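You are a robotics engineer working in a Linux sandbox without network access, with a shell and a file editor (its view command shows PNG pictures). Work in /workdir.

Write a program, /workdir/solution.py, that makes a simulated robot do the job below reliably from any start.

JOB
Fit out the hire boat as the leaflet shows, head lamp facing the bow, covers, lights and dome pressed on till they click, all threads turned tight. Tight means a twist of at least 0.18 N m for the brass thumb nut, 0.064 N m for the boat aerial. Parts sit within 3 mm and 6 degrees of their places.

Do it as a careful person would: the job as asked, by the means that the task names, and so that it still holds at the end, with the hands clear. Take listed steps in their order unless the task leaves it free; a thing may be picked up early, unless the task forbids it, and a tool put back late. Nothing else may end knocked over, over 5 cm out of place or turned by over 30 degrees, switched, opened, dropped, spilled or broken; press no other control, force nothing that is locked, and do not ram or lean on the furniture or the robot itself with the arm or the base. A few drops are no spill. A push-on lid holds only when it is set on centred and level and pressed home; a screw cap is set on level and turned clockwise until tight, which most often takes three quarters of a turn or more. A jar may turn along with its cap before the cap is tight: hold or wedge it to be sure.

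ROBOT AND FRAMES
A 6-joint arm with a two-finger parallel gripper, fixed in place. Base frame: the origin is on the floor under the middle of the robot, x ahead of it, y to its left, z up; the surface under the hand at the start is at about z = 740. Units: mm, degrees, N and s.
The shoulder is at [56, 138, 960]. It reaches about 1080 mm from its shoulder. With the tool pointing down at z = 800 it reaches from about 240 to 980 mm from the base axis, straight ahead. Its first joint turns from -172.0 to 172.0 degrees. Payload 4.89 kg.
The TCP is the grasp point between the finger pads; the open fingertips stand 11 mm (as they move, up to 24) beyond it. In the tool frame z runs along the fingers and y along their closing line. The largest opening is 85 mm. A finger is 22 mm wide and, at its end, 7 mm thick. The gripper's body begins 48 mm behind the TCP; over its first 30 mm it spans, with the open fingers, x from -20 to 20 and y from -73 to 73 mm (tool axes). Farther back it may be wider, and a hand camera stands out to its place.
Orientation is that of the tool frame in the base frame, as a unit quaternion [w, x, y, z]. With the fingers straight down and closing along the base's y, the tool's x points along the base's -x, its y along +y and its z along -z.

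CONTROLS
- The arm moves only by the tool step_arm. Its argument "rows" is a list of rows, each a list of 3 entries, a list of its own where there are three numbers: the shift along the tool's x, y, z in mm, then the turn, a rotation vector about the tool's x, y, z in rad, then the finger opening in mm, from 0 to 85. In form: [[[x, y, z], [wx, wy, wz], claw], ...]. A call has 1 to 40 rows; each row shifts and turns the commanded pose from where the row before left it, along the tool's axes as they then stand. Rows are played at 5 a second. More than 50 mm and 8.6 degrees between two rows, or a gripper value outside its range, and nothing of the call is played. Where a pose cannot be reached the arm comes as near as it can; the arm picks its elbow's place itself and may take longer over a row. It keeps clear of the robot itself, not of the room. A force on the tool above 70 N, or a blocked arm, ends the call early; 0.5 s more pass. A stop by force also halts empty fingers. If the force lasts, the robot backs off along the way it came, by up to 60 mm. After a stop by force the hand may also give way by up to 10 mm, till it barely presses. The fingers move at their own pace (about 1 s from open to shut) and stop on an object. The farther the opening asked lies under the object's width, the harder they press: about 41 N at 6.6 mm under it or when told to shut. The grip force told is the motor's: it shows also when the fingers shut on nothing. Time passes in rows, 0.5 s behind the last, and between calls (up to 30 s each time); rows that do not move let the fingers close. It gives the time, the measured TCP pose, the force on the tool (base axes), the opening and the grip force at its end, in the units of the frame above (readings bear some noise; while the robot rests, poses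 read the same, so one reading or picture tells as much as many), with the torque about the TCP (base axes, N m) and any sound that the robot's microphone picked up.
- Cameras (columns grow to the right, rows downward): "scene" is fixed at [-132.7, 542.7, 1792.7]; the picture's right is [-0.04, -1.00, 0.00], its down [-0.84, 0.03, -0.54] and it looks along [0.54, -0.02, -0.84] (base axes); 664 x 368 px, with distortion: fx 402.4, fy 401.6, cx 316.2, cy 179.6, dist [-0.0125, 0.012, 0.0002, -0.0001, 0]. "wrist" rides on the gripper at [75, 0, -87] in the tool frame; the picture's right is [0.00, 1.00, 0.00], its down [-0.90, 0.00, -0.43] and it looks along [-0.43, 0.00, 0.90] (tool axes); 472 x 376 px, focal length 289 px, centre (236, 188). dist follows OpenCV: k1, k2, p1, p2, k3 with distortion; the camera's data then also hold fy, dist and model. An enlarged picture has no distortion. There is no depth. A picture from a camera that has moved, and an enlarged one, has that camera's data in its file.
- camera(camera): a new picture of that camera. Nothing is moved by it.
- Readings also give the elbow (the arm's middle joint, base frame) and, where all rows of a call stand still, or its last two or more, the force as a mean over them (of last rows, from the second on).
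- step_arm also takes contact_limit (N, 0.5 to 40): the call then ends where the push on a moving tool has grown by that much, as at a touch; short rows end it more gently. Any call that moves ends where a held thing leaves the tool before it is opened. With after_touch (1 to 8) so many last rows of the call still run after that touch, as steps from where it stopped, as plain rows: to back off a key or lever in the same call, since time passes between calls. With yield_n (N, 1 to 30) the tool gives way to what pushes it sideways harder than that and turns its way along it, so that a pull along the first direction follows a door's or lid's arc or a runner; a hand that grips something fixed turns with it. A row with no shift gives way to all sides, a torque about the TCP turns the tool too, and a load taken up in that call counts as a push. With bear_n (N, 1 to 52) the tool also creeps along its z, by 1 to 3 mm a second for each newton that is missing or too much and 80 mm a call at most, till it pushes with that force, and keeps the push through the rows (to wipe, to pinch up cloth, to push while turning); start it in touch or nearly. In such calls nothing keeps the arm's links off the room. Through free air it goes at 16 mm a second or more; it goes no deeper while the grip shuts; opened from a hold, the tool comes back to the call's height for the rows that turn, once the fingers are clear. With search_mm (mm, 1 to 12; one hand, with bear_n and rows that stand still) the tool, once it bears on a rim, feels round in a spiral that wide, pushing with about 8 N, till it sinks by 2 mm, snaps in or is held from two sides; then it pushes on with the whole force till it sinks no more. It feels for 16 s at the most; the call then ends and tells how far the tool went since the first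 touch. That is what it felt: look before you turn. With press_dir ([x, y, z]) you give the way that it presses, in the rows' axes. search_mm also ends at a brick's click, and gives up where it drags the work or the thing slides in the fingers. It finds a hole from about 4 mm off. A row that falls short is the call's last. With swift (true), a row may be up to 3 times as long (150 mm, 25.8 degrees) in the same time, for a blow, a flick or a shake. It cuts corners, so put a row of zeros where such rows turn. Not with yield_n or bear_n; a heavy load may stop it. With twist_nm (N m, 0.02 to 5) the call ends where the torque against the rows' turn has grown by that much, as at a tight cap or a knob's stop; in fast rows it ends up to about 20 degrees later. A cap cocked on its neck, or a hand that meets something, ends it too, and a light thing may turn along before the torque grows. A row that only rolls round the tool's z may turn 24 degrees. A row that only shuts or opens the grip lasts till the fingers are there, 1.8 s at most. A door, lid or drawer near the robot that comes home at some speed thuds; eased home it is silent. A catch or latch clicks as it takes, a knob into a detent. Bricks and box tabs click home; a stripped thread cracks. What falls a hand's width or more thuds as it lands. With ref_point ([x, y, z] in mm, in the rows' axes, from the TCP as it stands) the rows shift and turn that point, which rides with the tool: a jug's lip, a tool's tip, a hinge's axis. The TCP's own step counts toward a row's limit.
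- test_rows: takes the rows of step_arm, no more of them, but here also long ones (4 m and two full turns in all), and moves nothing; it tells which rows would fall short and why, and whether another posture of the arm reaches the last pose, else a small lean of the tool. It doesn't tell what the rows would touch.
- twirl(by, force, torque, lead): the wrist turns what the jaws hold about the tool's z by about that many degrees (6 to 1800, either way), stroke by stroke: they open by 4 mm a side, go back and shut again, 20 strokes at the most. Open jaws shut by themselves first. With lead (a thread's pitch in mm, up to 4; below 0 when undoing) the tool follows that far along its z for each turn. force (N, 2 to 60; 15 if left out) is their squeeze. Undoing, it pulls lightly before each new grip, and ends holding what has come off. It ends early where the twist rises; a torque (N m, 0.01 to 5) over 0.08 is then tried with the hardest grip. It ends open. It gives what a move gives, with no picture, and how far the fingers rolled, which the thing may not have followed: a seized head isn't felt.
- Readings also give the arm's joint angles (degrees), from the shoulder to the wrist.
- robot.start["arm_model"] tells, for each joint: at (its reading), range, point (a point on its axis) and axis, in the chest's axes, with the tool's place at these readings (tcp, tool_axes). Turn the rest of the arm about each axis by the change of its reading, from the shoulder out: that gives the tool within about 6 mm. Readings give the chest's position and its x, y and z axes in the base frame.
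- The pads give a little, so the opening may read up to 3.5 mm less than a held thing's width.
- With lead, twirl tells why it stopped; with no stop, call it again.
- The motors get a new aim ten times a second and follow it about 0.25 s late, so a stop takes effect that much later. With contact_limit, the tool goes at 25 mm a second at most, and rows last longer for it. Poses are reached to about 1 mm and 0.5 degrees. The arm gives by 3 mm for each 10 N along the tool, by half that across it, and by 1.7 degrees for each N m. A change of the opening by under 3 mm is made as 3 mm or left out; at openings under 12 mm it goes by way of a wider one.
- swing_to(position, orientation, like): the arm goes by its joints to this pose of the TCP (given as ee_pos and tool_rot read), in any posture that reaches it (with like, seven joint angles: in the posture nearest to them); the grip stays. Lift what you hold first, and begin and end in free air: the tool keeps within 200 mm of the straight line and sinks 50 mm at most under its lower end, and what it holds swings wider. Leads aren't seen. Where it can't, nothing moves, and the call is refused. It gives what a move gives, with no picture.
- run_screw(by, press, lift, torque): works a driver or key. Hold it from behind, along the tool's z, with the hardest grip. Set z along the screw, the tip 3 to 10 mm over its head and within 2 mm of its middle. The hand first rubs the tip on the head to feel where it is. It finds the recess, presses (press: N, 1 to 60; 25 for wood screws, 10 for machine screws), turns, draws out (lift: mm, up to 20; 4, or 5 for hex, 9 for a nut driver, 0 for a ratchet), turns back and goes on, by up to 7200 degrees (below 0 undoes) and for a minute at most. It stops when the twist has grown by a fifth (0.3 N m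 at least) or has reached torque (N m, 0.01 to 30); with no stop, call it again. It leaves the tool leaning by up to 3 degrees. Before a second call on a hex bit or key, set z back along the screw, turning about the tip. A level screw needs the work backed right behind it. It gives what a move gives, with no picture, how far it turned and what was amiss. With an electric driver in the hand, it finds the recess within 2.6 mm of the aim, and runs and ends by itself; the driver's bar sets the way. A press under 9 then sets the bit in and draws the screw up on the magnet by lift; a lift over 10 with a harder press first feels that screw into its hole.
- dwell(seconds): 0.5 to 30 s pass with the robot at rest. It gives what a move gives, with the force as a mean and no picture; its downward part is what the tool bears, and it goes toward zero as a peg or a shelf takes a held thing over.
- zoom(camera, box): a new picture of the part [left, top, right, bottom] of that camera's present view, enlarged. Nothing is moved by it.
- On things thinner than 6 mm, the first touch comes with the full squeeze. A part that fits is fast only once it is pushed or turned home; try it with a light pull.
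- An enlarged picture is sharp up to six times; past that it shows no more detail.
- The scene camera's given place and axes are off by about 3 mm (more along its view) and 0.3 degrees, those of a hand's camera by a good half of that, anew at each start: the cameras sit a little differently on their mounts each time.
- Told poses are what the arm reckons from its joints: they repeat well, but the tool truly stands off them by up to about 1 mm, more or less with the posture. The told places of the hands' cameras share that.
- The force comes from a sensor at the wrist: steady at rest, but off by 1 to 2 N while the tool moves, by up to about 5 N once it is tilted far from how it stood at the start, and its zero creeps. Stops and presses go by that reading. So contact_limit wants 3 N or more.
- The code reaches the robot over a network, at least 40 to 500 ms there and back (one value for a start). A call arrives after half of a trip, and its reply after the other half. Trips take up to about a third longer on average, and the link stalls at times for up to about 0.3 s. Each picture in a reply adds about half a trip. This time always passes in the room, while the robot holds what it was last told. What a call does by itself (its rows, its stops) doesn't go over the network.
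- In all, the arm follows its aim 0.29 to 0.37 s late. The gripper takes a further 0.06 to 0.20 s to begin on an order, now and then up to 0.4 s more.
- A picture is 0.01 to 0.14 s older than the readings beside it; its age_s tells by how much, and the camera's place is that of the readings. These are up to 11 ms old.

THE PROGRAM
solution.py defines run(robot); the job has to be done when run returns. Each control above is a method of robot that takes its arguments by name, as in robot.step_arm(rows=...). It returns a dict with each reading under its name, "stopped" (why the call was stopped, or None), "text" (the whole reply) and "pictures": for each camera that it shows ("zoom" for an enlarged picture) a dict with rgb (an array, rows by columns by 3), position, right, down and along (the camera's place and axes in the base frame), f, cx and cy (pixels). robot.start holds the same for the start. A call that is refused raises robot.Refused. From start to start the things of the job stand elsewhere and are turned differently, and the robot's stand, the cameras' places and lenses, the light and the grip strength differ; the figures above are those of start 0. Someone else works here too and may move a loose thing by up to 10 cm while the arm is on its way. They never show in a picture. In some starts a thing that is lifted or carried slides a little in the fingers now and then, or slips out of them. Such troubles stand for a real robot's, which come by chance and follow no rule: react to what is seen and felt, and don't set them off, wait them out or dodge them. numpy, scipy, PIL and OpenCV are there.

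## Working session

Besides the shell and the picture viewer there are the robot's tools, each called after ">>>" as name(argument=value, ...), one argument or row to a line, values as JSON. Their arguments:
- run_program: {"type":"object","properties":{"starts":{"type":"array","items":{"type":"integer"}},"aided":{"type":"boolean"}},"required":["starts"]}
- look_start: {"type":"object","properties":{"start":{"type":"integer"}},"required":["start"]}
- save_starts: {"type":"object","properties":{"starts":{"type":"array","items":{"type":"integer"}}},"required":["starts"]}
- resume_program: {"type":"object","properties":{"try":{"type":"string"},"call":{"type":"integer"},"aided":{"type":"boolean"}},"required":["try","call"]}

Start 0 reads:
clock: 0.0
ee_pos: [551.8, 149.0, 1117.7]
tool_rot: [0.0, 0.0, 1.0, 0.0]
contact_force: [0.0, 0.0, 0.0]
torque: [0.0, 0.0, 0.0]
gripper_width: 85.2
gripper_force: 0.0
joint angles: [1.7, 0.7, 0.0, 93.0, 93.6, 90.0, 1.7]
elbow: [65.0, 7.0, 1385.1]
chest position: [0.0, 0.1, 960.0]
chest axes: [[1.0, 0.0002, 0.0], [-0.0002, 1.0, 0.0], [0.0, 0.0, 1.0]]
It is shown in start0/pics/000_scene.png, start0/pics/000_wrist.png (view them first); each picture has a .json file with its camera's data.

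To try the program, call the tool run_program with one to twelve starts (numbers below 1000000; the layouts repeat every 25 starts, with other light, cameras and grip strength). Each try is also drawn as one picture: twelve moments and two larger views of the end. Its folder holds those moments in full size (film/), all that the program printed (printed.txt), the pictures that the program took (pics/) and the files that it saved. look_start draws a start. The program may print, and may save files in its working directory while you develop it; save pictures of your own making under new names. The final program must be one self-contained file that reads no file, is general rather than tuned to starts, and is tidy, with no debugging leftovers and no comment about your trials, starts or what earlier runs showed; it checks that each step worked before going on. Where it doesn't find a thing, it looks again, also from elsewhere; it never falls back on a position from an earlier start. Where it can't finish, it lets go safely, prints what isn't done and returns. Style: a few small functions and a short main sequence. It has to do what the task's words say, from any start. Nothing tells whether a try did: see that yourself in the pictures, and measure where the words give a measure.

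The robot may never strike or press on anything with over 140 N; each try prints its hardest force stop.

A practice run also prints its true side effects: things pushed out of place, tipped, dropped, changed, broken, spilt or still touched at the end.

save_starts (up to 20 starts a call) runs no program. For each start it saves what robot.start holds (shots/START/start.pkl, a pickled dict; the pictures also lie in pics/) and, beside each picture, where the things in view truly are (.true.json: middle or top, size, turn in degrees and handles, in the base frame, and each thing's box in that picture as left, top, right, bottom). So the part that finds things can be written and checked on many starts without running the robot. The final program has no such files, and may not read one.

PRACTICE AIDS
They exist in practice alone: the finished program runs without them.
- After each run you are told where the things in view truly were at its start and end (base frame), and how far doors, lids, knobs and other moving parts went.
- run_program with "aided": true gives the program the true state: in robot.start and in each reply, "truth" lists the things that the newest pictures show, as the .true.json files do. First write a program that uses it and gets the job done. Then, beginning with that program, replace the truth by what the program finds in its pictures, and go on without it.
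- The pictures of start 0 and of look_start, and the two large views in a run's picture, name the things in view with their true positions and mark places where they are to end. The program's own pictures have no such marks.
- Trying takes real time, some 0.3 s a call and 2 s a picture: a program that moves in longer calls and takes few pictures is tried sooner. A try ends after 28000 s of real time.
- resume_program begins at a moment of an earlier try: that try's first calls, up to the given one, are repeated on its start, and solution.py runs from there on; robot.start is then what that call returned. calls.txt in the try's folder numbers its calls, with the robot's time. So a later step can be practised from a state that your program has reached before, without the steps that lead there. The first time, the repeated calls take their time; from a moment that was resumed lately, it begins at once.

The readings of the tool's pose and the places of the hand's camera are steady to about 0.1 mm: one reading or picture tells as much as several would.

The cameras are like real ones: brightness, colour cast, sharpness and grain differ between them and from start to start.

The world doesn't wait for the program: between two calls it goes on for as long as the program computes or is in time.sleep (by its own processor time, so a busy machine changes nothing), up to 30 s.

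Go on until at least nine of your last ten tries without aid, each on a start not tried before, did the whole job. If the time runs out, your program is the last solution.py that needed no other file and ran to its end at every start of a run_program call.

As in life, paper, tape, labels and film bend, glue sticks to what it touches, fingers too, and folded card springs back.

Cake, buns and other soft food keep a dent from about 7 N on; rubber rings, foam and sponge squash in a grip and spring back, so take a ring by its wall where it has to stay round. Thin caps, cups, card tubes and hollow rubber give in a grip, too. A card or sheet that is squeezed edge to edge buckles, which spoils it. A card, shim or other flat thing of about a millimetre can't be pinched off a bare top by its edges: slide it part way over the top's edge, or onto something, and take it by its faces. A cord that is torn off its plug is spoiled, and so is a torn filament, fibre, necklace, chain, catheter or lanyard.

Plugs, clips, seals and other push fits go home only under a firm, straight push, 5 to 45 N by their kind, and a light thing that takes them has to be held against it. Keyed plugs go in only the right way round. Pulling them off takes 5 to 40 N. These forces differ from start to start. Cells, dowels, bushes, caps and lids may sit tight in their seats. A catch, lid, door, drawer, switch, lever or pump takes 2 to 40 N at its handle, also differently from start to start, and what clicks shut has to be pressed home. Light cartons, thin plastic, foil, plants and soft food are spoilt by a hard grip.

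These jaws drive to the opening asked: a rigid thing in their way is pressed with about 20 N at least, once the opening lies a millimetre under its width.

```bash
cd /workdir; ls -laR . | head -50; cat start0/pics/*.json; nproc; free -g; python3 -V; pip list 2>/dev/null
```

```text
.:
total 16
drwxr-xr-x  4 agent agent 4096 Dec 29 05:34 .
drwxr-xr-x 22 root  root  4096 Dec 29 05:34 ..
drwxr-xr-x  2 agent agent 4096 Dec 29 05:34 pics
drwxr-xr-x  3 agent agent 4096 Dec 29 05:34 start0

./pics:
total 8
drwxr-xr-x 2 agent agent 4096 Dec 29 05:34 .
drwxr-xr-x 4 agent agent 4096 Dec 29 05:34 ..

./start0:
total 12
drwxr-xr-x 3 agent agent 4096 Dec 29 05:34 .
drwxr-xr-x 4 agent agent 4096 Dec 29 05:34 ..
drwxr-xr-x 2 agent agent 4096 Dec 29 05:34 pics

./start0/pics:
total 640
drwxr-xr-x 2 agent agent   4096 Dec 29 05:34 .
drwxr-xr-x 3 agent agent   4096 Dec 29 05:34 ..
-rw-r--r-- 1 agent agent    275 Jan  1  1970 000_scene.json
-rw-r--r-- 1 agent agent 392220 Jan  1  1970 000_scene.png
-rw-r--r-- 1 agent agent    191 Jan  1  1970 000_wrist.json
-rw-r--r-- 1 agent agent 242781 Jan  1  1970 000_wrist.png
{"position": [-132.7, 542.7, 1792.7], "right": [-0.0403, -0.9992, 0.0], "down": [-0.8433, 0.0341, -0.5364], "along": [0.536, -0.0216, -0.8439], "f": 402.4, "cx": 316.2, "cy": 179.6, "fy": 401.6, "dist": [-0.0125, 0.012, 0.0002, -0.0001, 0], "model": "radial", "age_s": 0.023}{"position": [476.5, 148.9, 1205.5], "right": [0.0004, 1.0, -0.0009], "down": [0.9028, -0.0, 0.4301], "along": [0.4301, -0.001, -0.9028], "f": 288.6, "cx": 236.0, "cy": 188.0, "age_s": 0.023}2
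               total        used        free      shared  buff/cache   available
Mem:               3           0           3           0           0           3
Swap:              0           0           0
Python 3.13.15
```

View /workdir/start0/pics/000_scene.png

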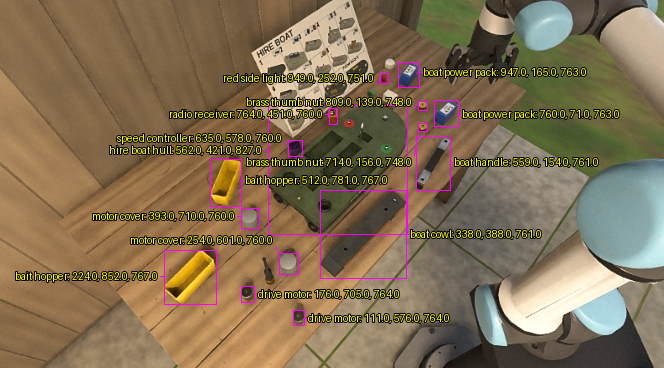

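View /workdir/start0/pics/000_wrist.png

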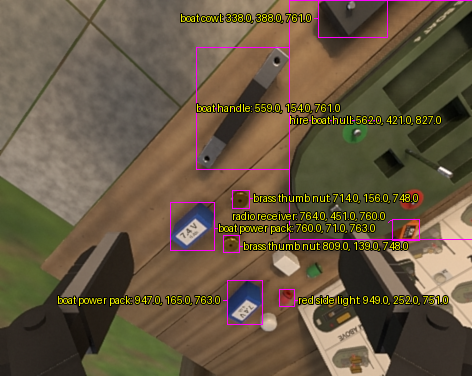

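>>> save_starts(
  starts=[0,1,2,3,4,5,6,7,8,9,10,11],
)

```text
shots/0: start.pkl, pics/000_scene.true.json, pics/000_wrist.true.json
shots/1: start.pkl, pics/000_scene.true.json, pics/000_wrist.true.json
shots/2: start.pkl, pics/000_scene.true.json, pics/000_wrist.true.json
shots/3: start.pkl, pics/000_scene.true.json, pics/000_wrist.true.json
shots/4: start.pkl, pics/000_scene.true.json, pics/000_wrist.true.json
shots/5: start.pkl, pics/000_scene.true.json, pics/000_wrist.true.json
shots/6: start.pkl, pics/000_scene.true.json, pics/000_wrist.true.json
shots/7: start.pkl, pics/000_scene.true.json, pics/000_wrist.true.json
shots/8: start.pkl, pics/000_scene.true.json, pics/000_wrist.true.json
shots/9: start.pkl, pics/000_scene.true.json, pics/000_wrist.true.json
shots/10: start.pkl, pics/000_scene.true.json, pics/000_wrist.true.json
shots/11: start.pkl, pics/000_scene.true.json, pics/000_wrist.true.json
```

>>> look_start(
  start=1,
)

```text
clock: 0.0
ee_pos: [432.5, 428.3, 1070.8]
tool_rot: [0.0, -0.001, 1.0, 0.0]
contact_force: [0.0, 0.0, 0.0]
torque: [0.0, 0.0, 0.0]
gripper_width: 85.1
gripper_force: 0.1
joint angles: [35.3, 8.9, 0.0, 91.0, 99.9, 90.0, 35.2]
elbow: [109.0, 43.9, 1380.1]
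chest position: [0.2, -0.0, 959.9]
chest axes: [[1.0, 0.0002, 0.0], [-0.0002, 1.0, 0.0], [0.0, 0.0, 1.0]]
pictures: runs/002_start1/pics/000_scene.png, runs/002_start1/pics/000_wrist.png
```

```bash
cd /workdir; cat shots/0/pics/000_scene.true.json; echo; cat shots/0/pics/000_wrist.true.json; echo; python3 -c "
import pickle
d=pickle.load(open('shots/0/start.pkl','rb'))
for k,v in d.items():
    if k=='pictures':
        for c,p in v.items(): print(c,{a:(b.shape if a=='rgb' else b) for a,b in p.items()})
    else: print(k,v)
"; python3 -c "import numpy,scipy,cv2,PIL;print(numpy.__version__,scipy.__version__,cv2.__version__,PIL.__version__)"; which gcc g++ cc
```

```text
{"time_s": 0.0, "things": [{"name": "hire boat hull", "centre": [562.0, 421.0, 827.0], "size": [450.0, 210.0, 174.0], "yaw": -45.0, "tilt": 0, "foot_top_z": [740.0, 914.0], "box": [268, 105, 407, 234]}, {"name": "boat power pack", "centre": [947.0, 165.0, 763.0], "size": [70.0, 36.0, 46.0], "yaw": -36.0, "tilt": 0, "foot_top_z": [740.0, 786.0], "box": [398, 62, 419, 87]}, {"name": "boat power pack", "centre": [760.0, 71.0, 763.0], "size": [70.0, 36.0, 46.0], "yaw": 134.0, "tilt": 0, "foot_top_z": [740.0, 786.0], "box": [434, 100, 458, 126]}, {"name": "radio receiver", "centre": [764.0, 451.0, 760.0], "size": [36.0, 26.0, 40.0], "yaw": -1.0, "tilt": 0, "foot_top_z": [740.0, 780.0], "box": [329, 108, 337, 124]}, {"name": "speed controller", "centre": [635.0, 578.0, 760.0], "size": [26.0, 36.0, 41.0], "yaw": 18.0, "tilt": 0, "foot_top_z": [740.0, 781.0], "box": [288, 140, 302, 156]}, {"name": "drive motor", "centre": [111.0, 576.0, 764.0], "size": [28.0, 28.0, 48.0], "yaw": -166.0, "tilt": 0, "foot_top_z": [740.0, 788.0], "box": [293, 310, 304, 325]}, {"name": "drive motor", "centre": [176.0, 705.0, 764.0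], "size": [28.0, 28.0, 48.0], "yaw": -124.0, "tilt": 0, "foot_top_z": [740.0, 788.0], "box": [241, 286, 254, 302]}, {"name": "bait hopper", "centre": [224.0, 852.0, 767.0], "size": [130.0, 50.0, 55.0], "yaw": -40.0, "tilt": 0, "foot_top_z": [740.0, 795.0], "box": [164, 250, 216, 304]}, {"name": "bait hopper", "centre": [512.0, 781.0, 767.0], "size": [130.0, 50.0, 55.0], "yaw": 165.0, "tilt": 0, "foot_top_z": [740.0, 795.0], "box": [210, 159, 241, 206]}, {"name": "boat cowl", "centre": [338.0, 388.0, 761.0], "size": [300.0, 54.0, 42.0], "yaw": 133.0, "tilt": 0, "foot_top_z": [740.0, 782.0], "box": [320, 190, 406, 278]}, {"name": "boat handle", "centre": [559.0, 154.0, 761.0], "size": [196.0, 24.0, 42.0], "yaw": 144.0, "tilt": 0, "foot_top_z": [740.0, 782.0], "box": [416, 137, 450, 190]}, {"name": "motor cover", "centre": [393.0, 710.0, 760.0], "size": [46.0, 46.0, 40.0], "yaw": 7.0, "tilt": 0, "foot_top_z": [740.0, 780.0], "box": [241, 208, 259, 228]}, {"name": "motor cover", "centre": [254.0, 601.0, 760.0], "size": [46.0, 46.0, 40.0], "yaw": -36.0, "tilt": 0, "foot_top_z": [740.0, 780.0], "box": [279, 253, 298, 274]}, {"name": "brass thumb nut", "centre": [809.0, 139.0, 748.0], "size": [30.0, 30.0, 17.0], "yaw": 103.0, "tilt": 0, "foot_top_z": [740.0, 757.0], "box": [418, 101, 427, 110]}, {"name": "brass thumb nut", "centre": [714.0, 156.0, 748.0], "size": [30.0, 30.0, 17.0], "yaw": 20.0, "tilt": 0, "foot_top_z": [740.0, 757.0], "box": [418, 123, 427, 131]}, {"name": "red side light", "centre": [949.0, 252.0, 751.0], "size": [23.0, 23.0, 29.0], "yaw": -23.0, "tilt": 90, "foot_top_z": [740.0, 763.0], "box": [380, 73, 388, 83]}]}
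{"time_s": 0.0, "things": [{"name": "hire boat hull", "centre": [562.0, 421.0, 827.0], "size": [450.0, 210.0, 174.0], "yaw": -45.0, "tilt": 0, "foot_top_z": [740.0, 914.0], "box": [289, 0, 472, 239]}, {"name": "boat power pack", "centre": [947.0, 165.0, 763.0], "size": [70.0, 36.0, 46.0], "yaw": -36.0, "tilt": 0, "foot_top_z": [740.0, 786.0], "box": [227, 280, 262, 324]}, {"name": "boat power pack", "centre": [760.0, 71.0, 763.0], "size": [70.0, 36.0, 46.0], "yaw": 134.0, "tilt": 0, "foot_top_z": [740.0, 786.0], "box": [170, 202, 214, 250]}, {"name": "radio receiver", "centre": [764.0, 451.0, 760.0], "size": [36.0, 26.0, 40.0], "yaw": -1.0, "tilt": 0, "foot_top_z": [740.0, 780.0], "box": [392, 219, 419, 240]}, {"name": "speed controller", "centre": [635.0, 578.0, 760.0], "size": [26.0, 36.0, 41.0], "yaw": 18.0, "tilt": 0, "foot_top_z": [740.0, 781.0]}, {"name": "drive motor", "centre": [111.0, 576.0, 764.0], "size": [28.0, 28.0, 48.0], "yaw": -166.0, "tilt": 0, "foot_top_z": [740.0, 788.0]}, {"name": "drive motor", "centre": [176.0, 705.0, 764.0], "size": [28.0, 28.0, 48.0], "yaw": -124.0, "tilt": 0, "foot_top_z": [740.0, 788.0]}, {"name": "bait hopper", "centre": [224.0, 852.0, 767.0], "size": [130.0, 50.0, 55.0], "yaw": -40.0, "tilt": 0, "foot_top_z": [740.0, 795.0]}, {"name": "bait hopper", "centre": [512.0, 781.0, 767.0], "size": [130.0, 50.0, 55.0], "yaw": 165.0, "tilt": 0, "foot_top_z": [740.0, 795.0]}, {"name": "boat cowl", "centre": [338.0, 388.0, 761.0], "size": [300.0, 54.0, 42.0], "yaw": 133.0, "tilt": 0, "foot_top_z": [740.0, 782.0], "box": [318, 0, 387, 37]}, {"name": "boat handle", "centre": [559.0, 154.0, 761.0], "size": [196.0, 24.0, 42.0], "yaw": 144.0, "tilt": 0, "foot_top_z": [740.0, 782.0], "box": [196, 47, 289, 169]}, {"name": "motor cover", "centre":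 [393.0, 710.0, 760.0], "size": [46.0, 46.0, 40.0], "yaw": 7.0, "tilt": 0, "foot_top_z": [740.0, 780.0]}, {"name": "motor cover", "centre": [254.0, 601.0, 760.0], "size": [46.0, 46.0, 40.0], "yaw": -36.0, "tilt": 0, "foot_top_z": [740.0, 780.0]}, {"name": "brass thumb nut", "centre": [809.0, 139.0, 748.0], "size": [30.0, 30.0, 17.0], "yaw": 103.0, "tilt": 0, "foot_top_z": [740.0, 757.0], "box": [223, 235, 239, 252]}, {"name": "brass thumb nut", "centre": [714.0, 156.0, 748.0], "size": [30.0, 30.0, 17.0], "yaw": 20.0, "tilt": 0, "foot_top_z": [740.0, 757.0], "box": [232, 190, 249, 208]}, {"name": "red side light", "centre": [949.0, 252.0, 751.0], "size": [23.0, 23.0, 29.0], "yaw": -23.0, "tilt": 90, "foot_top_z": [740.0, 763.0], "box": [279, 289, 294, 306]}]}
stopped None
text clock: 0.0
ee_pos: [551.8, 149.0, 1117.7]
tool_rot: [0.0, 0.0, 1.0, 0.0]
contact_force: [0.0, 0.0, 0.0]
torque: [0.0, 0.0, 0.0]
gripper_width: 85.2
gripper_force: 0.0
joint angles: [1.7, 0.7, 0.0, 93.0, 93.6, 90.0, 1.7]
elbow: [65.0, 7.0, 1385.1]
chest position: [0.0, 0.1, 960.0]
chest axes: [[1.0, 0.0002, 0.0], [-0.0002, 1.0, 0.0], [0.0, 0.0, 1.0]]
clock 0.0
ee_pos [551.8, 149.0, 1117.7]
tool_rot [0.0, 0.0, 1.0, 0.0]
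contact_force [0.0, 0.0, 0.0]
torque [0.0, 0.0, 0.0]
gripper_width 85.2
gripper_force 0.0
joint angles [1.7, 0.7, 0.0, 93.0, 93.6, 90.0, 1.7]
elbow [65.0, 7.0, 1385.1]
chest position [0.0, 0.1, 960.0]
chest axes [[1.0, 0.0002, 0.0], [-0.0002, 1.0, 0.0], [0.0, 0.0, 1.0]]
scene {'position': array([-132.7,  542.7, 1792.7]), 'right': array([-0.0403, -0.9992,  0.    ]), 'down': array([-0.8433,  0.0341, -0.5364]), 'along': array([ 0.536 , -0.0216, -0.8439]), 'f': 402.4, 'cx': 316.2, 'cy': 179.6, 'fy': 401.6, 'dist': array([-0.0125,  0.012 ,  0.0002, -0.0001,  0.    ]), 'model': 'radial', 'age_s': 0.023, 'rgb': (368, 664, 3)}
wrist {'position': array([ 476.5,  148.9, 1205.5]), 'right': array([ 4.e-04,  1.e+00, -9.e-04]), 'down': array([ 0.9028, -0.    ,  0.4301]), 'along': array([ 0.4301, -0.001 , -0.9028]), 'f': 288.6, 'cx': 236.0, 'cy': 188.0, 'age_s': 0.023, 'rgb': (376, 472, 3)}
arm_model {'at': [1.73, 0.66, 0.0, 93.03, 93.65, 90.0, 1.7], 'range': [[-170.0, 170.0], [-95.0, 112.0], [0.0, 0.0], [2.0, 164.0], [-66.0, 273.0], [-170.0, 170.0], [-175.0, 175.0]], 'point': [[60.0, 0.0, 0.0], [55.8, 137.9, 0.0], [55.8, 137.9, 0.0], [64.7, 7.1, 425.0], [455.7, 19.0, 399.7], [451.9, 145.9, 399.7], [551.7, 148.9, 299.7]], 'axis': [[0.0, 0.0, 1.0], [-0.0302, 0.9995, 0.0], [0.0, 0.0, 0.0], [-0.0302, 0.9995, 0.0], [0.0302, -0.9995, 0.0], [-0.9995, -0.0302, 0.0008], [-0.0008, 0.0, -1.0]], 'slides': [False, False, False, False, False, False, False], 'tcp': [551.6, 148.9, 157.6], 'tool_axes': [[-1.0, -0.0005, 0.0008], [-0.0005, 1.0, 0.0], [-0.0008, 0.0, -1.0]]}
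2.3.5 1.16.1 4.12.0 12.3.0which: no gcc in (/usr/local/sbin:/usr/local/bin:/usr/sbin:/usr/bin:/sbin:/bin)
which: no g++ in (/usr/local/sbin:/usr/local/bin:/usr/sbin:/usr/bin:/sbin:/bin)
which: no cc in (/usr/local/sbin:/usr/local/bin:/usr/sbin:/usr/bin:/sbin:/bin)
```

View /workdir/runs/002_start1/pics/000_scene.png

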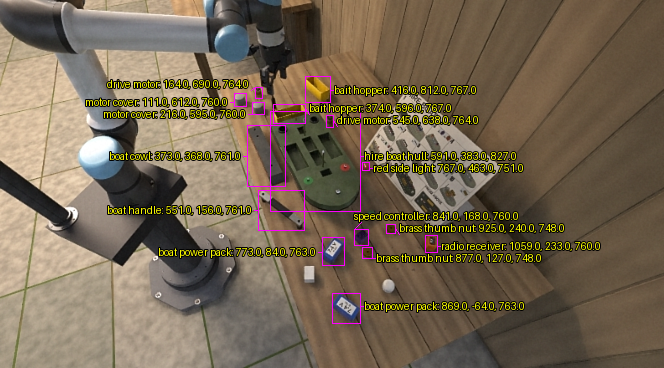

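```bash
cd /workdir; python3 - <<'E'
import json,pickle,numpy as np
for s in range(12):
    d=pickle.load(open(f'shots/{s}/start.pkl','rb'))
    print('==',s,d['ee_pos'],d['tool_rot'],d['chest position'],d['arm_model']['point'][1], d['joint angles'])
    for c,p in d['pictures'].items(): print('  ',c,p['position'],p['along'],p['f'],p['rgb'].shape,p.get('dist'),p.get('model'))
    t=json.load(open(f'shots/{s}/pics/000_scene.true.json'))
    print('  ',[(x['name'],x['centre'],x['yaw'],x['tilt']) for x in t['things']])
E
cat > solution.py <<'E'
import numpy as np
from PIL import Image
def run(robot):
    for i,b in enumerate([[250,0,380,72],[250,60,380,132],[260,100,420,235],[360,50,470,140],[150,150,320,330],[310,130,460,280]]):
        r=robot.zoom(camera='scene',box=b)
        print(r['text'])
        print({k:(v.shape if k=='rgb' else v) for k,v in r['pictures']['zoom'].items()})
    r=robot.zoom(camera='wrist',box=[160,180,330,340])
    print({k:(v.shape if k=='rgb' else v) for k,v in r['pictures']['zoom'].items()})
    print(r.keys())
    print(robot.start.get('truth'))
E
```

```text
== 0 [551.8, 149.0, 1117.7] [0.0, 0.0, 1.0, 0.0] [0.0, 0.1, 960.0] [55.8, 137.9, 0.0] [1.7, 0.7, 0.0, 93.0, 93.6, 90.0, 1.7]
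   scene [-132.7  542.7 1792.7] [ 0.536  -0.0216 -0.8439] 402.4 (368, 664, 3) [-0.0125  0.012   0.0002 -0.0001  0.    ] radial
   wrist [ 476.5  148.9 1205.5] [ 0.4301 -0.001  -0.9028] 288.6 (376, 472, 3) None None
   [('hire boat hull', [562.0, 421.0, 827.0], -45.0, 0), ('boat power pack', [947.0, 165.0, 763.0], -36.0, 0), ('boat power pack', [760.0, 71.0, 763.0], 134.0, 0), ('radio receiver', [764.0, 451.0, 760.0], -1.0, 0), ('speed controller', [635.0, 578.0, 760.0], 18.0, 0), ('drive motor', [111.0, 576.0, 764.0], -166.0, 0), ('drive motor', [176.0, 705.0, 764.0], -124.0, 0), ('bait hopper', [224.0, 852.0, 767.0], -40.0, 0), ('bait hopper', [512.0, 781.0, 767.0], 165.0, 0), ('boat cowl', [338.0, 388.0, 761.0], 133.0, 0), ('boat handle', [559.0, 154.0, 761.0], 144.0, 0), ('motor cover', [393.0, 710.0, 760.0], 7.0, 0), ('motor cover', [254.0, 601.0, 760.0], -36.0, 0), ('brass thumb nut', [809.0, 139.0, 748.0], 103.0, 0), ('brass thumb nut', [714.0, 156.0, 748.0], 20.0, 0), ('red side light', [949.0, 252.0, 751.0], -23.0, 90)]
== 1 [432.5, 428.3, 1070.8] [0.0, -0.001, 1.0, 0.0] [0.2, -0.0, 959.9] [-19.7, 112.6, 0.0] [35.3, 8.9, 0.0, 91.0, 99.9, 90.0, 35.2]
   scene [ 875.6 -297.7 1704. ] [-0.2277  0.5357 -0.8131] 307.5 (368, 664, 3) [-0.0125  0.012   0.0002 -0.0001  0.    ] radial
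   wrist [ 357.4  428.2 1158.2] [ 4.300e-01  7.000e-04 -9.028e-01] 288.6 (376, 472, 3) None None
   [('hire boat hull', [591.0, 383.0, 827.0], -43.0, 0), ('boat power pack', [773.0, 84.0, 763.0], 77.0, 0), ('boat power pack', [869.0, -64.0, 763.0], 166.0, 0), ('radio receiver', [1059.0, 233.0, 760.0], 101.0, 0), ('speed controller', [841.0, 168.0, 760.0], 150.0, 0), ('drive motor', [545.0, 638.0, 764.0], 161.0, 0), ('drive motor', [164.0, 690.0, 764.0], 28.0, 0), ('bait hopper', [374.0, 596.0, 767.0], -135.0, 0), ('bait hopper', [416.0, 812.0, 767.0], 148.0, 0), ('boat cowl', [373.0, 368.0, 761.0], -43.0, 0), ('boat handle', [551.0, 156.0, 761.0], -17.0, 0), ('motor cover', [111.0, 612.0, 760.0], -10.0, 0), ('motor cover', [216.0, 595.0, 760.0], 125.0, 0), ('brass thumb nut', [925.0, 240.0, 748.0], 123.0, 0), ('brass thumb nut', [877.0, 127.0, 748.0], 134.0, 0), ('red side light', [767.0, 463.0, 751.0], -57.0, 90)]
== 2 [551.9, 96.1, 1031.3] [0.0, -0.001, 1.0, 0.0] [0.0, -0.1, 959.8] [70.7, 137.6, 0.0] [-4.5, 1.0, 0.0, 105.6, 106.6, 90.0, -4.5]
   scene [ 951.7 -323.5 1524.6] [-0.2535  0.6693 -0.6984] 326.0 (368, 664, 3) [-0.0125  0.012   0.0002 -0.0001  0.    ] radial
   wrist [ 476.8   96.1 1119.3] [ 4.294e-01  6.000e-04 -9.031e-01] 288.6 (376, 472, 3) None None
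   [('hire boat hull', [544.0, 479.0, 827.0], -46.0, 0), ('boat power pack', [794.0, 326.0, 763.0], 179.0, 0), ('boat power pack', [928.0, 82.0, 763.0], -79.0, 0), ('radio receiver', [679.0, 166.0, 760.0], 40.0, 0), ('speed controller', [848.0, 198.0, 760.0], 146.0, 0), ('drive motor', [662.0, 578.0, 764.0], -25.0, 0), ('drive motor', [136.0, 689.0, 764.0], 143.0, 0), ('bait hopper', [473.0, 806.0, 767.0], 52.0, 0), ('bait hopper', [344.0, 719.0, 767.0], 55.0, 0), ('boat cowl', [338.0, 409.0, 761.0], -59.0, 0), ('boat handle', [560.0, 182.0, 761.0], -55.0, 0), ('motor cover', [107.0, 757.0, 760.0], -28.0, 0), ('motor cover', [219.0, 805.0, 760.0], -71.0, 0), ('brass thumb nut', [870.0, 253.0, 748.0], -127.0, 0), ('brass thumb nut', [667.0, 43.0, 748.0], -52.0, 0), ('red side light', [758.0, 61.0, 751.0], -12.0, 90)]
== 3 [630.4, 0.7, 1026.6] [0.0, 0.0, 1.0, 0.0] [-0.1, 0.1, 959.9] [92.3, 134.2, 0.0] [-13.5, 10.6, 0.0, 95.6, 106.2, 90.0, -13.6]
   scene [ 876.7 -244.5 1788.7] [-0.1584  0.4999 -0.8515] 316.5 (368, 664, 3) [-0.0125  0.012   0.0002 -0.0001  0.    ] radial
   wrist [5.5520e+02 7.0000e-01 1.1146e+03] [ 4.310e-01 -4.000e-04 -9.024e-01] 288.6 (376, 472, 3) None None
   [('hire boat hull', [631.0, 431.0, 827.0], -46.0, 0), ('boat power pack', [845.0, 205.0, 763.0], 61.0, 0), ('boat power pack', [1119.0, 145.0, 763.0], -92.0, 0), ('radio receiver', [936.0, 240.0, 760.0], 152.0, 0), ('speed controller', [720.0, 99.0, 760.0], 52.0, 0), ('drive motor', [438.0, 416.0, 764.0], -106.0, 0), ('drive motor', [291.0, 707.0, 764.0], -99.0, 0), ('bait hopper', [413.0, 653.0, 767.0], -23.0, 0), ('bait hopper', [575.0, 844.0, 767.0], -3.0, 0), ('boat cowl', [399.0, 357.0, 761.0], -46.0, 0), ('boat handle', [611.0, 200.0, 761.0], 161.0, 0), ('motor cover', [500.0, 703.0, 760.0],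 82.0, 0), ('motor cover', [310.0, 602.0, 760.0], 12.0, 0), ('brass thumb nut', [830.0, 36.0, 748.0], -108.0, 0), ('brass thumb nut', [888.0, 276.0, 748.0], -62.0, 0), ('red side light', [519.0, 336.0, 751.0], -12.0, 90)]
== 4 [377.8, 477.2, 1103.8] [0.0, 0.0, 1.0, 0.0] [-0.1, -0.1, 960.0] [-33.8, 101.2, 0.0] [42.8, 9.1, 0.0, 85.9, 94.9, 90.0, 42.8]
   scene [ 1092.  -1245.1  1855.3] [-0.2461  0.7995 -0.5479] 505.1 (368, 664, 3) [-0.0125  0.012   0.0002 -0.0001  0.    ] radial
   wrist [ 302.8  477.2 1191.7] [ 4.306e-01  2.000e-04 -9.025e-01] 288.6 (376, 472, 3) None None
   [('hire boat hull', [627.0, 268.0, 827.0], -47.0, 0), ('boat power pack', [975.0, -108.0, 763.0], 139.0, 0), ('boat power pack', [880.0, 106.0, 763.0], 52.0, 0), ('radio receiver', [809.0, -128.0, 760.0], -88.0, 0), ('speed controller', [533.0, 118.0, 760.0], -52.0, 0), ('drive motor', [378.0, 453.0, 764.0], 7.0, 0), ('drive motor', [142.0, 540.0, 764.0], 2.0, 0), ('bait hopper', [474.0, 554.0, 767.0], 26.0, 0), ('bait hopper', [351.0, 661.0, 767.0], 141.0, 0), ('boat cowl', [399.0, 248.0, 761.0], 141.0, 0), ('boat handle', [645.0, 14.0, 761.0], -43.0, 0), ('motor cover', [190.0, 467.0, 760.0], 0.0, 0), ('motor cover', [309.0, 484.0, 760.0], 176.0, 0), ('brass thumb nut', [822.0, -17.0, 748.0], 97.0, 0), ('brass thumb nut', [939.0, 15.0, 748.0], 42.0, 0), ('red side light', [809.0, 46.0, 751.0], 44.0, 90)]
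== 5 [247.3, 521.0, 1087.0] [0.0, 0.0, 1.0, 0.0] [0.0, 0.0, 960.0] [-54.7, 76.7, 0.0] [56.2, 6.6, 0.0, 91.2, 97.8, 90.0, 56.2]
   scene [ 685.7 -602.6 1516.6] [-0.0272  0.7449 -0.6667] 373.8 (368, 664, 3) [-0.0125  0.012   0.0002 -0.0001  0.    ] radial
   wrist [ 172.1  521.1 1174.9] [ 4.306e-01  3.000e-04 -9.025e-01] 288.6 (376, 472, 3) None None
   [('hire boat hull', [669.0, 324.0, 827.0], -45.0, 0), ('boat power pack', [1057.0, -17.0, 763.0], -162.0, 0), ('boat power pack', [868.0, -21.0, 763.0], -176.0, 0), ('radio receiver', [836.0, 129.0, 760.0], -139.0, 0), ('speed controller', [830.0, -128.0, 760.0], -162.0, 0), ('drive motor', [439.0, 728.0, 764.0], 180.0, 0), ('drive motor', [506.0, 541.0, 764.0], 153.0, 0), ('bait hopper', [224.0, 534.0, 767.0], 26.0, 0), ('bait hopper', [600.0, 674.0, 767.0], 33.0, 0), ('boat cowl', [477.0, 299.0, 761.0], -46.0, 0), ('boat handle', [638.0, 85.0, 761.0], -31.0, 0), ('motor cover', [419.0, 492.0, 760.0], -128.0, 0), ('motor cover', [338.0, 578.0, 760.0], -52.0, 0), ('brass thumb nut', [929.0, 291.0, 748.0], 107.0, 0), ('brass thumb nut', [907.0, 53.0, 748.0], -23.0, 0), ('red side light', [924.0, -183.0, 751.0], -76.0, 90)]
== 6 [242.0, -486.9, 1073.7] [0.0, 0.0, 1.0, 0.0] [-0.0, -0.1, 960.0] [197.4, 13.3, 0.0] [-84.5, 2.2, 0.0, 97.9, 100.1, 90.0, -84.5]
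   scene [ 455.1  411.3 1591.5] [ 0.0393 -0.699  -0.714 ] 409.4 (368, 664, 3) [-0.0125  0.012   0.0002 -0.0001  0.    ] radial
   wrist [ 166.6 -486.7 1161.5] [ 0.4311 -0.     -0.9023] 288.6 (376, 472, 3) None None
   [('hire boat hull', [371.0, -443.0, 827.0], -137.0, 0), ('boat power pack', [275.0, -762.0, 763.0], -48.0, 0), ('boat power pack', [57.0, -909.0, 763.0], -21.0, 0), ('radio receiver', [121.0, -623.0, 760.0], 76.0, 0), ('speed controller', [363.0, -727.0, 760.0], 26.0, 0), ('drive motor', [540.0, -554.0, 764.0], -117.0, 0), ('drive motor', [705.0, -30.0, 764.0], 45.0, 0), ('bait hopper', [696.0, -157.0, 767.0], -126.0, 0), ('bait hopper', [847.0, -353.0, 767.0], 95.0, 0), ('boat cowl', [334.0, -235.0, 761.0], -131.0, 0), ('boat handle', [138.0, -415.0, 761.0], -122.0, 0), ('motor cover', [679.0, -475.0, 760.0], -97.0, 0), ('motor cover', [557.0, -49.0, 760.0], -118.0, 0), ('brass thumb nut', [66.0, -669.0, 748.0], -60.0, 0), ('brass thumb nut', [38.0, -616.0, 748.0], 110.0, 0), ('red side light', [169.0, -768.0, 751.0], -54.0, 90)]
== 7 [404.8, 448.2, 1055.3] [0.001, 0.0, 1.0, -0.001] [0.1, -0.1, 959.9] [-26.4, 107.6, 0.0] [38.8, 9.0, 0.0, 93.2, 102.1, 90.2, 38.8]
   scene [ 942.  -345.1 1486.9] [-0.3548  0.6478 -0.6741] 337.6 (368, 664, 3) [-0.0125  0.012   0.0002 -0.0001  0.    ] radial
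   wrist [ 329.3  448.3 1143. ] [ 0.4317 -0.0033 -0.902 ] 288.6 (376, 472, 3) None None
   [('hire boat hull', [540.0, 488.0, 827.0], 134.0, 0), ('boat power pack', [888.0, 138.0, 763.0], -141.0, 0), ('boat power pack', [652.0, 74.0, 763.0], -156.0, 0), ('radio receiver', [701.0, 223.0, 760.0], -176.0, 0), ('speed controller', [837.0, 349.0, 760.0], -37.0, 0), ('drive motor', [535.0, 865.0, 764.0], 116.0, 0), ('drive motor', [221.0, 875.0, 764.0], -161.0, 0), ('bait hopper', [320.0, 686.0, 767.0], 53.0, 0), ('bait hopper', [278.0, 778.0, 767.0], 50.0, 0), ('boat cowl', [291.0, 426.0, 761.0], -53.0, 0), ('boat handle', [548.0, 235.0, 761.0], -40.0, 0), ('motor cover', [146.0, 796.0, 760.0], -175.0, 0), ('motor cover', [128.0, 606.0, 760.0], -111.0, 0), ('brass thumb nut', [782.0, 300.0, 748.0], 42.0, 0), ('brass thumb nut', [439.0, 264.0, 748.0], -141.0, 0), ('red side light', [779.0, -43.0, 751.0], -42.0, 90)]
== 8 [420.1, 276.6, 1024.0] [-0.001, 0.0, 1.0, 0.0] [0.0, 0.0, 960.0] [12.1, 129.4, 0.0] [20.3, -5.4, 0.0, 112.8, 107.3, 89.9, 20.3]
   scene [1118.3 -579.1 1743.5] [-0.2674  0.6933 -0.6692] 501.2 (368, 664, 3) [-0.0125  0.012   0.0002 -0.0001  0.    ] radial
   wrist [ 345.3  276.6 1112. ] [ 4.285e-01 -3.000e-04 -9.035e-01] 288.6 (376, 472, 3) None None
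   [('hire boat hull', [693.0, 424.0, 827.0], -43.0, 0), ('boat power pack', [804.0, -23.0, 763.0], 65.0, 0), ('boat power pack', [955.0, 267.0, 763.0], 126.0, 0), ('radio receiver', [1046.0, 162.0, 760.0], -108.0, 0), ('speed controller', [863.0, 165.0, 760.0], -177.0, 0), ('drive motor', [295.0, 635.0, 764.0], -119.0, 0), ('drive motor', [261.0, 780.0, 764.0], 168.0, 0), ('bait hopper', [549.0, 744.0, 767.0], -19.0, 0), ('bait hopper', [406.0, 709.0, 767.0], 155.0, 0), ('boat cowl', [549.0, 339.0, 761.0], -45.0, 0), ('boat handle', [644.0, 133.0, 761.0], -40.0, 0), ('motor cover', [247.0, 577.0, 760.0], 31.0, 0), ('motor cover', [457.0, 583.0, 760.0], -143.0, 0), ('brass thumb nut', [893.0, 16.0, 748.0], 160.0, 0), ('brass thumb nut', [915.0, 107.0, 748.0], 40.0, 0), ('red side light', [758.0, 148.0, 751.0], -159.0, 90)]
== 9 [52.6, 462.5, 1040.0] [0.0, 0.0, 1.0, 0.0] [0.1, 0.1, 959.9] [-72.7, 38.0, 0.0] [74.0, -4.8, 0.0, 109.8, 105.0, 90.0, 74.0]
   scene [ 450.  -397.  1598.8] [ 0.075   0.7281 -0.6813] 442.1 (368, 664, 3) [-0.0125  0.012   0.0002 -0.0001  0.    ] radial
   wrist [ -22.   462.7 1128. ] [ 4.319e-01 -5.000e-04 -9.019e-01] 288.6 (376, 472, 3) None None
   [('hire boat hull', [586.0, 451.0, 827.0], -46.0, 0), ('boat power pack', [789.0, 255.0, 763.0], 56.0, 0), ('boat power pack', [1028.0, 275.0, 763.0], -59.0, 0), ('radio receiver', [691.0, 76.0, 760.0], -92.0, 0), ('speed controller', [850.0, 340.0, 760.0], 176.0, 0), ('drive motor', [623.0, 708.0, 764.0], 90.0, 0), ('drive motor', [374.0, 813.0, 764.0], 145.0, 0), ('bait hopper', [415.0, 717.0, 767.0], 69.0, 0), ('bait hopper', [273.0, 845.0, 767.0], -92.0, 0), ('boat cowl', [380.0, 424.0, 761.0], 137.0, 0), ('boat handle', [594.0, 207.0, 761.0], -43.0, 0), ('motor cover', [143.0, 696.0, 760.0], -16.0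, 0), ('motor cover', [277.0, 625.0, 760.0], 35.0, 0), ('brass thumb nut', [805.0, 104.0, 748.0], 124.0, 0), ('brass thumb nut', [946.0, 48.0, 748.0], -146.0, 0), ('red side light', [688.0, 185.0, 751.0], -119.0, 90)]
== 10 [574.4, -79.1, 1095.1] [0.0, 0.0, 1.0, 0.0] [-0.1, 0.0, 959.9] [115.4, 126.4, 0.0] [-23.7, 1.9, 0.0, 95.1, 96.9, 90.0, -23.7]
   scene [-149.9  782.8 1625.9] [ 0.5843 -0.3316 -0.7407] 356.8 (368, 664, 3) [-0.0125  0.012   0.0002 -0.0001  0.    ] radial
   wrist [ 499.5  -78.9 1183. ] [ 0.4292  0.0021 -0.9032] 288.6 (376, 472, 3) None None
   [('hire boat hull', [658.0, 410.0, 827.0], -41.0, 0), ('boat power pack', [880.0, -58.0, 763.0], -35.0, 0), ('boat power pack', [965.0, -33.0, 763.0], -147.0, 0), ('radio receiver', [945.0, 133.0, 760.0], 178.0, 0), ('speed controller', [828.0, 26.0, 760.0], 151.0, 0), ('drive motor', [460.0, 798.0, 764.0], 8.0, 0), ('drive motor', [608.0, 742.0, 764.0], 77.0, 0), ('bait hopper', [506.0, 687.0, 767.0], 25.0, 0), ('bait hopper', [346.0, 778.0, 767.0], -47.0, 0), ('boat cowl', [315.0, 434.0, 761.0], 137.0, 0), ('boat handle', [560.0, 273.0, 761.0], 126.0, 0), ('motor cover', [297.0, 620.0, 760.0], -15.0, 0), ('motor cover', [190.0, 696.0, 760.0], -29.0, 0), ('brass thumb nut', [938.0, 51.0, 748.0], -104.0, 0), ('brass thumb nut', [747.0, 119.0, 748.0], 167.0, 0), ('red side light', [901.0, 261.0, 751.0], -41.0, 90)]
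== 11 [52.3, 485.0, 1089.2] [0.0, 0.0, 1.0, 0.0] [0.1, 0.0, 959.9] [-73.2, 36.1, 0.0] [74.9, -3.0, 0.0, 100.8, 97.9, 90.0, 74.9]
   scene [ 533.2 -348.4 1763.2] [-0.0183  0.5497 -0.8352] 373.4 (368, 664, 3) [-0.0125  0.012   0.0002 -0.0001  0.    ] radial
   wrist [ -22.9  484.9 1176.7] [ 0.4305 -0.0017 -0.9026] 288.6 (376, 472, 3) None None
   [('hire boat hull', [564.0, 430.0, 827.0], -45.0, 0), ('boat power pack', [1093.0, 263.0, 763.0], -27.0, 0), ('boat power pack', [813.0, 100.0, 763.0], -163.0, 0), ('radio receiver', [710.0, 167.0, 760.0], 41.0, 0), ('speed controller', [658.0, 20.0, 760.0], -74.0, 0), ('drive motor', [339.0, 855.0, 764.0], -124.0, 0), ('drive motor', [225.0, 809.0, 764.0], -172.0, 0), ('bait hopper', [408.0, 736.0, 767.0], 142.0, 0), ('bait hopper', [314.0, 669.0, 767.0], -50.0, 0), ('boat cowl', [379.0, 388.0, 761.0], -44.0, 0), ('boat handle', [609.0, 170.0, 761.0], -41.0, 0), ('motor cover', [156.0, 687.0, 760.0], -124.0, 0), ('motor cover', [109.0, 630.0, 760.0], -60.0, 0), ('brass thumb nut', [884.0, 186.0, 748.0], -68.0, 0), ('brass thumb nut', [795.0, -93.0, 748.0], -91.0, 0), ('red side light', [734.0, 31.0, 751.0], -44.0, 90)]
```

>>> run_program(
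  starts=[0],
  aided=true,
)

```text
start 0: the program ran to its end; ended at 1 s after 7 calls; force stops 0; side effects: none; picture: runs/003_start0/film.png
truly, at the start (base frame, mm): hire boat hull middle [562.0, 421.0, 827.0], turned -45.0 degrees; boat power pack middle [947.0, 165.0, 763.0], turned -36.0 degrees; boat power pack middle [760.0, 71.0, 763.0], turned 134.0 degrees; radio receiver middle [764.0, 451.0, 760.0], turned -1.0 degrees; speed controller middle [635.0, 578.0, 760.0], turned 18.0 degrees; drive motor middle [111.0, 576.0, 764.0], turned -166.0 degrees; drive motor middle [176.0, 705.0, 764.0], turned -124.0 degrees; bait hopper middle [224.0, 852.0, 767.0], turned -40.0 degrees; bait hopper middle [512.0, 781.0, 767.0], turned 165.0 degrees; boat cowl middle [338.0, 388.0, 761.0], turned 133.0 degrees; boat handle middle [559.0, 154.0, 761.0], turned 144.0 degrees; motor cover middle [393.0, 710.0, 760.0], turned 7.0 degrees; motor cover middle [254.0, 601.0, 760.0], turned -36.0 degrees; brass thumb nut middle [809.0, 139.0, 748.0], turned 103.0 degrees; brass thumb nut middle [714.0, 156.0, 748.0], turned 20.0 degrees; red side light middle [949.0, 252.0, 751.0], turned -23.0 degrees
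truly, at the end (base frame, mm): hire boat hull middle [562.0, 421.0, 827.0], turned -45.0 degrees; boat power pack middle [947.0, 165.0, 763.0], turned -36.0 degrees; boat power pack middle [760.0, 71.0, 763.0], turned 134.0 degrees; radio receiver middle [764.0, 451.0, 760.0], turned -1.0 degrees; speed controller middle [635.0, 578.0, 760.0], turned 18.0 degrees; drive motor middle [111.0, 576.0, 764.0], turned -166.0 degrees; drive motor middle [176.0, 705.0, 764.0], turned -124.0 degrees; bait hopper middle [224.0, 852.0, 767.0], turned -40.0 degrees; bait hopper middle [512.0, 781.0, 767.0], turned 165.0 degrees; boat cowl middle [338.0, 388.0, 761.0], turned 133.0 degrees; boat handle middle [559.0, 154.0, 761.0], turned 144.0 degrees; motor cover middle [393.0, 710.0, 760.0], turned 7.0 degrees; motor cover middle [254.0, 601.0, 760.0], turned -36.0 degrees; brass thumb nut middle [809.0, 139.0, 748.0], turned 103.0 degrees; brass thumb nut middle [714.0, 156.0, 748.0], turned 20.0 degrees; red side light middle [949.0, 252.0, 751.0], turned -23.0 degrees
rray([ 0.4301, -0.001 , -0.9028]), 'f': 678.2, 'cx': 214.8, 'cy': 18.8, 'age_s': 0.041, 'rgb': (376, 472, 3)}
dict_keys(['stopped', 'text', '2.35 times; it has an f, cx and cy of its own', 'truth', 'pictures'])
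[{'name': 'hire boat hull', 'centre': [562.0, 421.0, 827.0], 'size': [450.0, 210.0, 174.0], 'yaw': -45.0, 'tilt': 0, 'foot_top_z': [740.0, 914.0]}, {'name': 'boat power pack', 'centre': [947.0, 165.0, 763.0], 'size': [70.0, 36.0, 46.0], 'yaw': -36.0, 'tilt': 0, 'foot_top_z': [740.0, 786.0]}, {'name': 'boat power pack', 'centre': [760.0, 71.0, 763.0], 'size': [70.0, 36.0, 46.0], 'yaw': 134.0, 'tilt': 0, 'foot_top_z': [740.0, 786.0]}, {'name': 'radio receiver', 'centre': [764.0, 451.0, 760.0], 'size': [36.0, 26.0, 40.0], 'yaw': -1.0, 'tilt': 0, 'foot_top_z': [740.0, 780.0]}, {'name': 'speed controller', 'centre': [635.0, 578.0, 760.0], 'size': [26.0, 36.0, 41.0], 'yaw': 18.0, 'tilt': 0, 'foot_top_z': [740.0, 781.0]}, {'name': 'drive motor', 'centre': [111.0, 576.0, 764.0], 'size': [28.0, 28.0, 48.0], 'yaw': -166.0, 'tilt': 0, 'foot_top_z': [740.0, 788.0]}, {'name': 'drive motor', 'centre': [176.0, 705.0, 764.0], 'size': [28.0, 28.0, 48.0], 'yaw': -124.0, 'tilt': 0, 'foot_top_z': [740.0, 788.0]}, {'name': 'bait hopper', 'centre': [224.0, 852.0, 767.0], 'size': [130.0, 50.0, 55.0], 'yaw': -40.0, 'tilt': 0, 'foot_top_z': [740.0, 795.0]}, {'name': 'bait hopper', 'centre': [512.0, 781.0, 767.0], 'size': [130.0, 50.0, 55.0], 'yaw': 165.0, 'tilt': 0, 'foot_top_z': [740.0, 795.0]}, {'name': 'boat cowl', 'centre': [338.0, 388.0, 761.0], 'size': [300.0, 54.0, 42.0], 'yaw': 133.0, 'tilt': 0, 'foot_top_z': [740.0, 782.0]}, {'name': 'boat handle', 'centre': [559.0, 154.0, 761.0], 'size': [196.0, 24.0, 42.0], 'yaw': 144.0, 'tilt': 0, 'foot_top_z': [740.0, 782.0]}, {'name': 'motor cover', 'centre': [393.0, 710.0, 760.0], 'size': [46.0, 46.0, 40.0], 'yaw': 7.0, 'tilt': 0, 'foot_top_z': [740.0, 780.0]}, {'name': 'motor cover', 'centre': [254.0, 601.0, 760.0], 'size': [46.0, 46.0, 40.0], 'yaw':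 -36.0, 'tilt': 0, 'foot_top_z': [740.0, 780.0]}, {'name': 'brass thumb nut', 'centre': [809.0, 139.0, 748.0], 'size': [30.0, 30.0, 17.0], 'yaw': 103.0, 'tilt': 0, 'foot_top_z': [740.0, 757.0]}, {'name': 'brass thumb nut', 'centre': [714.0, 156.0, 748.0], 'size': [30.0, 30.0, 17.0], 'yaw': 20.0, 'tilt': 0, 'foot_top_z': [740.0, 757.0]}, {'name': 'red side light', 'centre': [949.0, 252.0, 751.0], 'size': [23.0, 23.0, 29.0], 'yaw': -23.0, 'tilt': 90, 'foot_top_z': [740.0, 763.0]}]
```

```bash
cd /workdir; ls -R runs/003_start0; cat runs/003_start0/printed.txt | head -30 | cut -c1-400; cat runs/003_start0/calls.txt
```

```text
runs/003_start0:
calls.txt
film
film.png
pics
printed.txt
solution.py

runs/003_start0/film:
00_0s.png
01_0s.png
02_0s.png
03_0s.png
04_0s.png
05_0s.png
06_1s.png
07_1s.png
08_1s.png
09_1s.png
10_1s.png
11_1s.png

runs/003_start0/pics:
000_scene.json
000_scene.png
000_wrist.json
000_wrist.png
001_zoom.json
001_zoom.png
002_zoom.json
002_zoom.png
003_zoom.json
003_zoom.png
004_zoom.json
004_zoom.png
005_zoom.json
005_zoom.png
006_zoom.json
006_zoom.png
007_zoom.json
007_zoom.png
5.10 times; it has an f, cx and cy of its own
{'position': array([-132.7,  542.7, 1792.7]), 'right': array([-0.0403, -0.9992,  0.    ]), 'down': array([-0.8433,  0.0341, -0.5364]), 'along': array([ 0.536 , -0.0216, -0.8439]), 'f': 2050.6, 'cx': 338.1, 'cy': 919.9, 'age_s': 0.027, 'rgb': (370, 664, 3)}
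5.10 times; it has an f, cx and cy of its own
{'position': array([-132.7,  542.7, 1792.7]), 'right': array([-0.0403, -0.9992,  0.    ]), 'down': array([-0.8433,  0.0341, -0.5364]), 'along': array([ 0.536 , -0.0216, -0.8439]), 'f': 2051.9, 'cx': 337.9, 'cy': 612.8, 'age_s': 0.021, 'rgb': (370, 664, 3)}
2.73 times; it has an f, cx and cy of its own
{'position': array([-132.7,  542.7, 1792.7]), 'right': array([-0.0403, -0.9992,  0.    ]), 'down': array([-0.8433,  0.0341, -0.5364]), 'along': array([ 0.536 , -0.0216, -0.8439]), 'f': 1100.3, 'cx': 266.7, 'cy': 218.3, 'age_s': 0.025, 'rgb': (370, 664, 3)}
4.09 times; it has an f, cx and cy of its own
{'position': array([-132.7,  542.7, 1792.7]), 'right': array([-0.0403, -0.9992,  0.    ]), 'down': array([-0.8433,  0.0341, -0.5364]), 'along': array([ 0.536 , -0.0216, -0.8439]), 'f': 1645.4, 'cx': -73.1, 'cy': 532.4, 'age_s': 0.019, 'rgb': (370, 664, 3)}
2.05 times; it has an f, cx and cy of its own
{'position': array([-132.7,  542.7, 1792.7]), 'right': array([-0.0403, -0.9992,  0.    ]), 'down': array([-0.8433,  0.0341, -0.5364]), 'along': array([ 0.536 , -0.0216, -0.8439]), 'f': 824.3, 'cx': 498.6, 'cy': 60.8, 'age_s': 0.033, 'rgb': (370, 664, 3)}
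2.46 times; it has an f, cx and cy of its own
{'position': array([-132.7,  542.7, 1792.7]), 'right': array([-0.0403, -0.9992,  0.    ]), 'down': array([-0.8433,  0.0341, -0.5364]), 'along': array([ 0.536 , -0.0216, -0.8439]), 'f': 989.2, 'cx': 162.5, 'cy': 122.4, 'age_s': 0.037, 'rgb': (370, 664, 3)}
{'position': array([ 476.5,  148.8, 1205.5]), 'right': array([ 6.e-04,  1.e+00, -8.e-04]), 'down': array([ 9.028e-01, -2.000e-04,  4.301e-01]), 'along': array([ 0.4301, -0.001 , -0.9028]), 'f': 678.2, 'cx': 214.8, 'cy': 18.8, 'age_s': 0.041, 'rgb': (376, 472, 3)}
dict_keys(['stopped', 'text', '2.35 times; it has an f, cx and cy of its own', 'truth', 'pictures'])
[{'name': 'hire boat hull', 'centre': [562.0, 421.0, 827.0], 'size': [450.0, 210.0, 174.0], 'yaw': -45.0, 'tilt': 0, 'foot_top_z': [740.0, 914.0]}, {'name': 'boat power pack', 'centre': [947.0, 165.0, 763.0], 'size': [70.0, 36.0, 46.0], 'yaw': -36.0, 'tilt': 0, 'foot_top_z': [740.0, 786.0]}, {'name': 'boat power pack', 'centre': [760.0, 71.0, 763.0], 'size': [70.0, 36.0, 46.0], 'yaw': 134.0, 'tilt
1 0.1 s zoom
2 0.2 s zoom
3 0.4 s zoom
4 0.6 s zoom
5 0.7 s zoom
6 0.9 s zoom
7 1.1 s zoom
```

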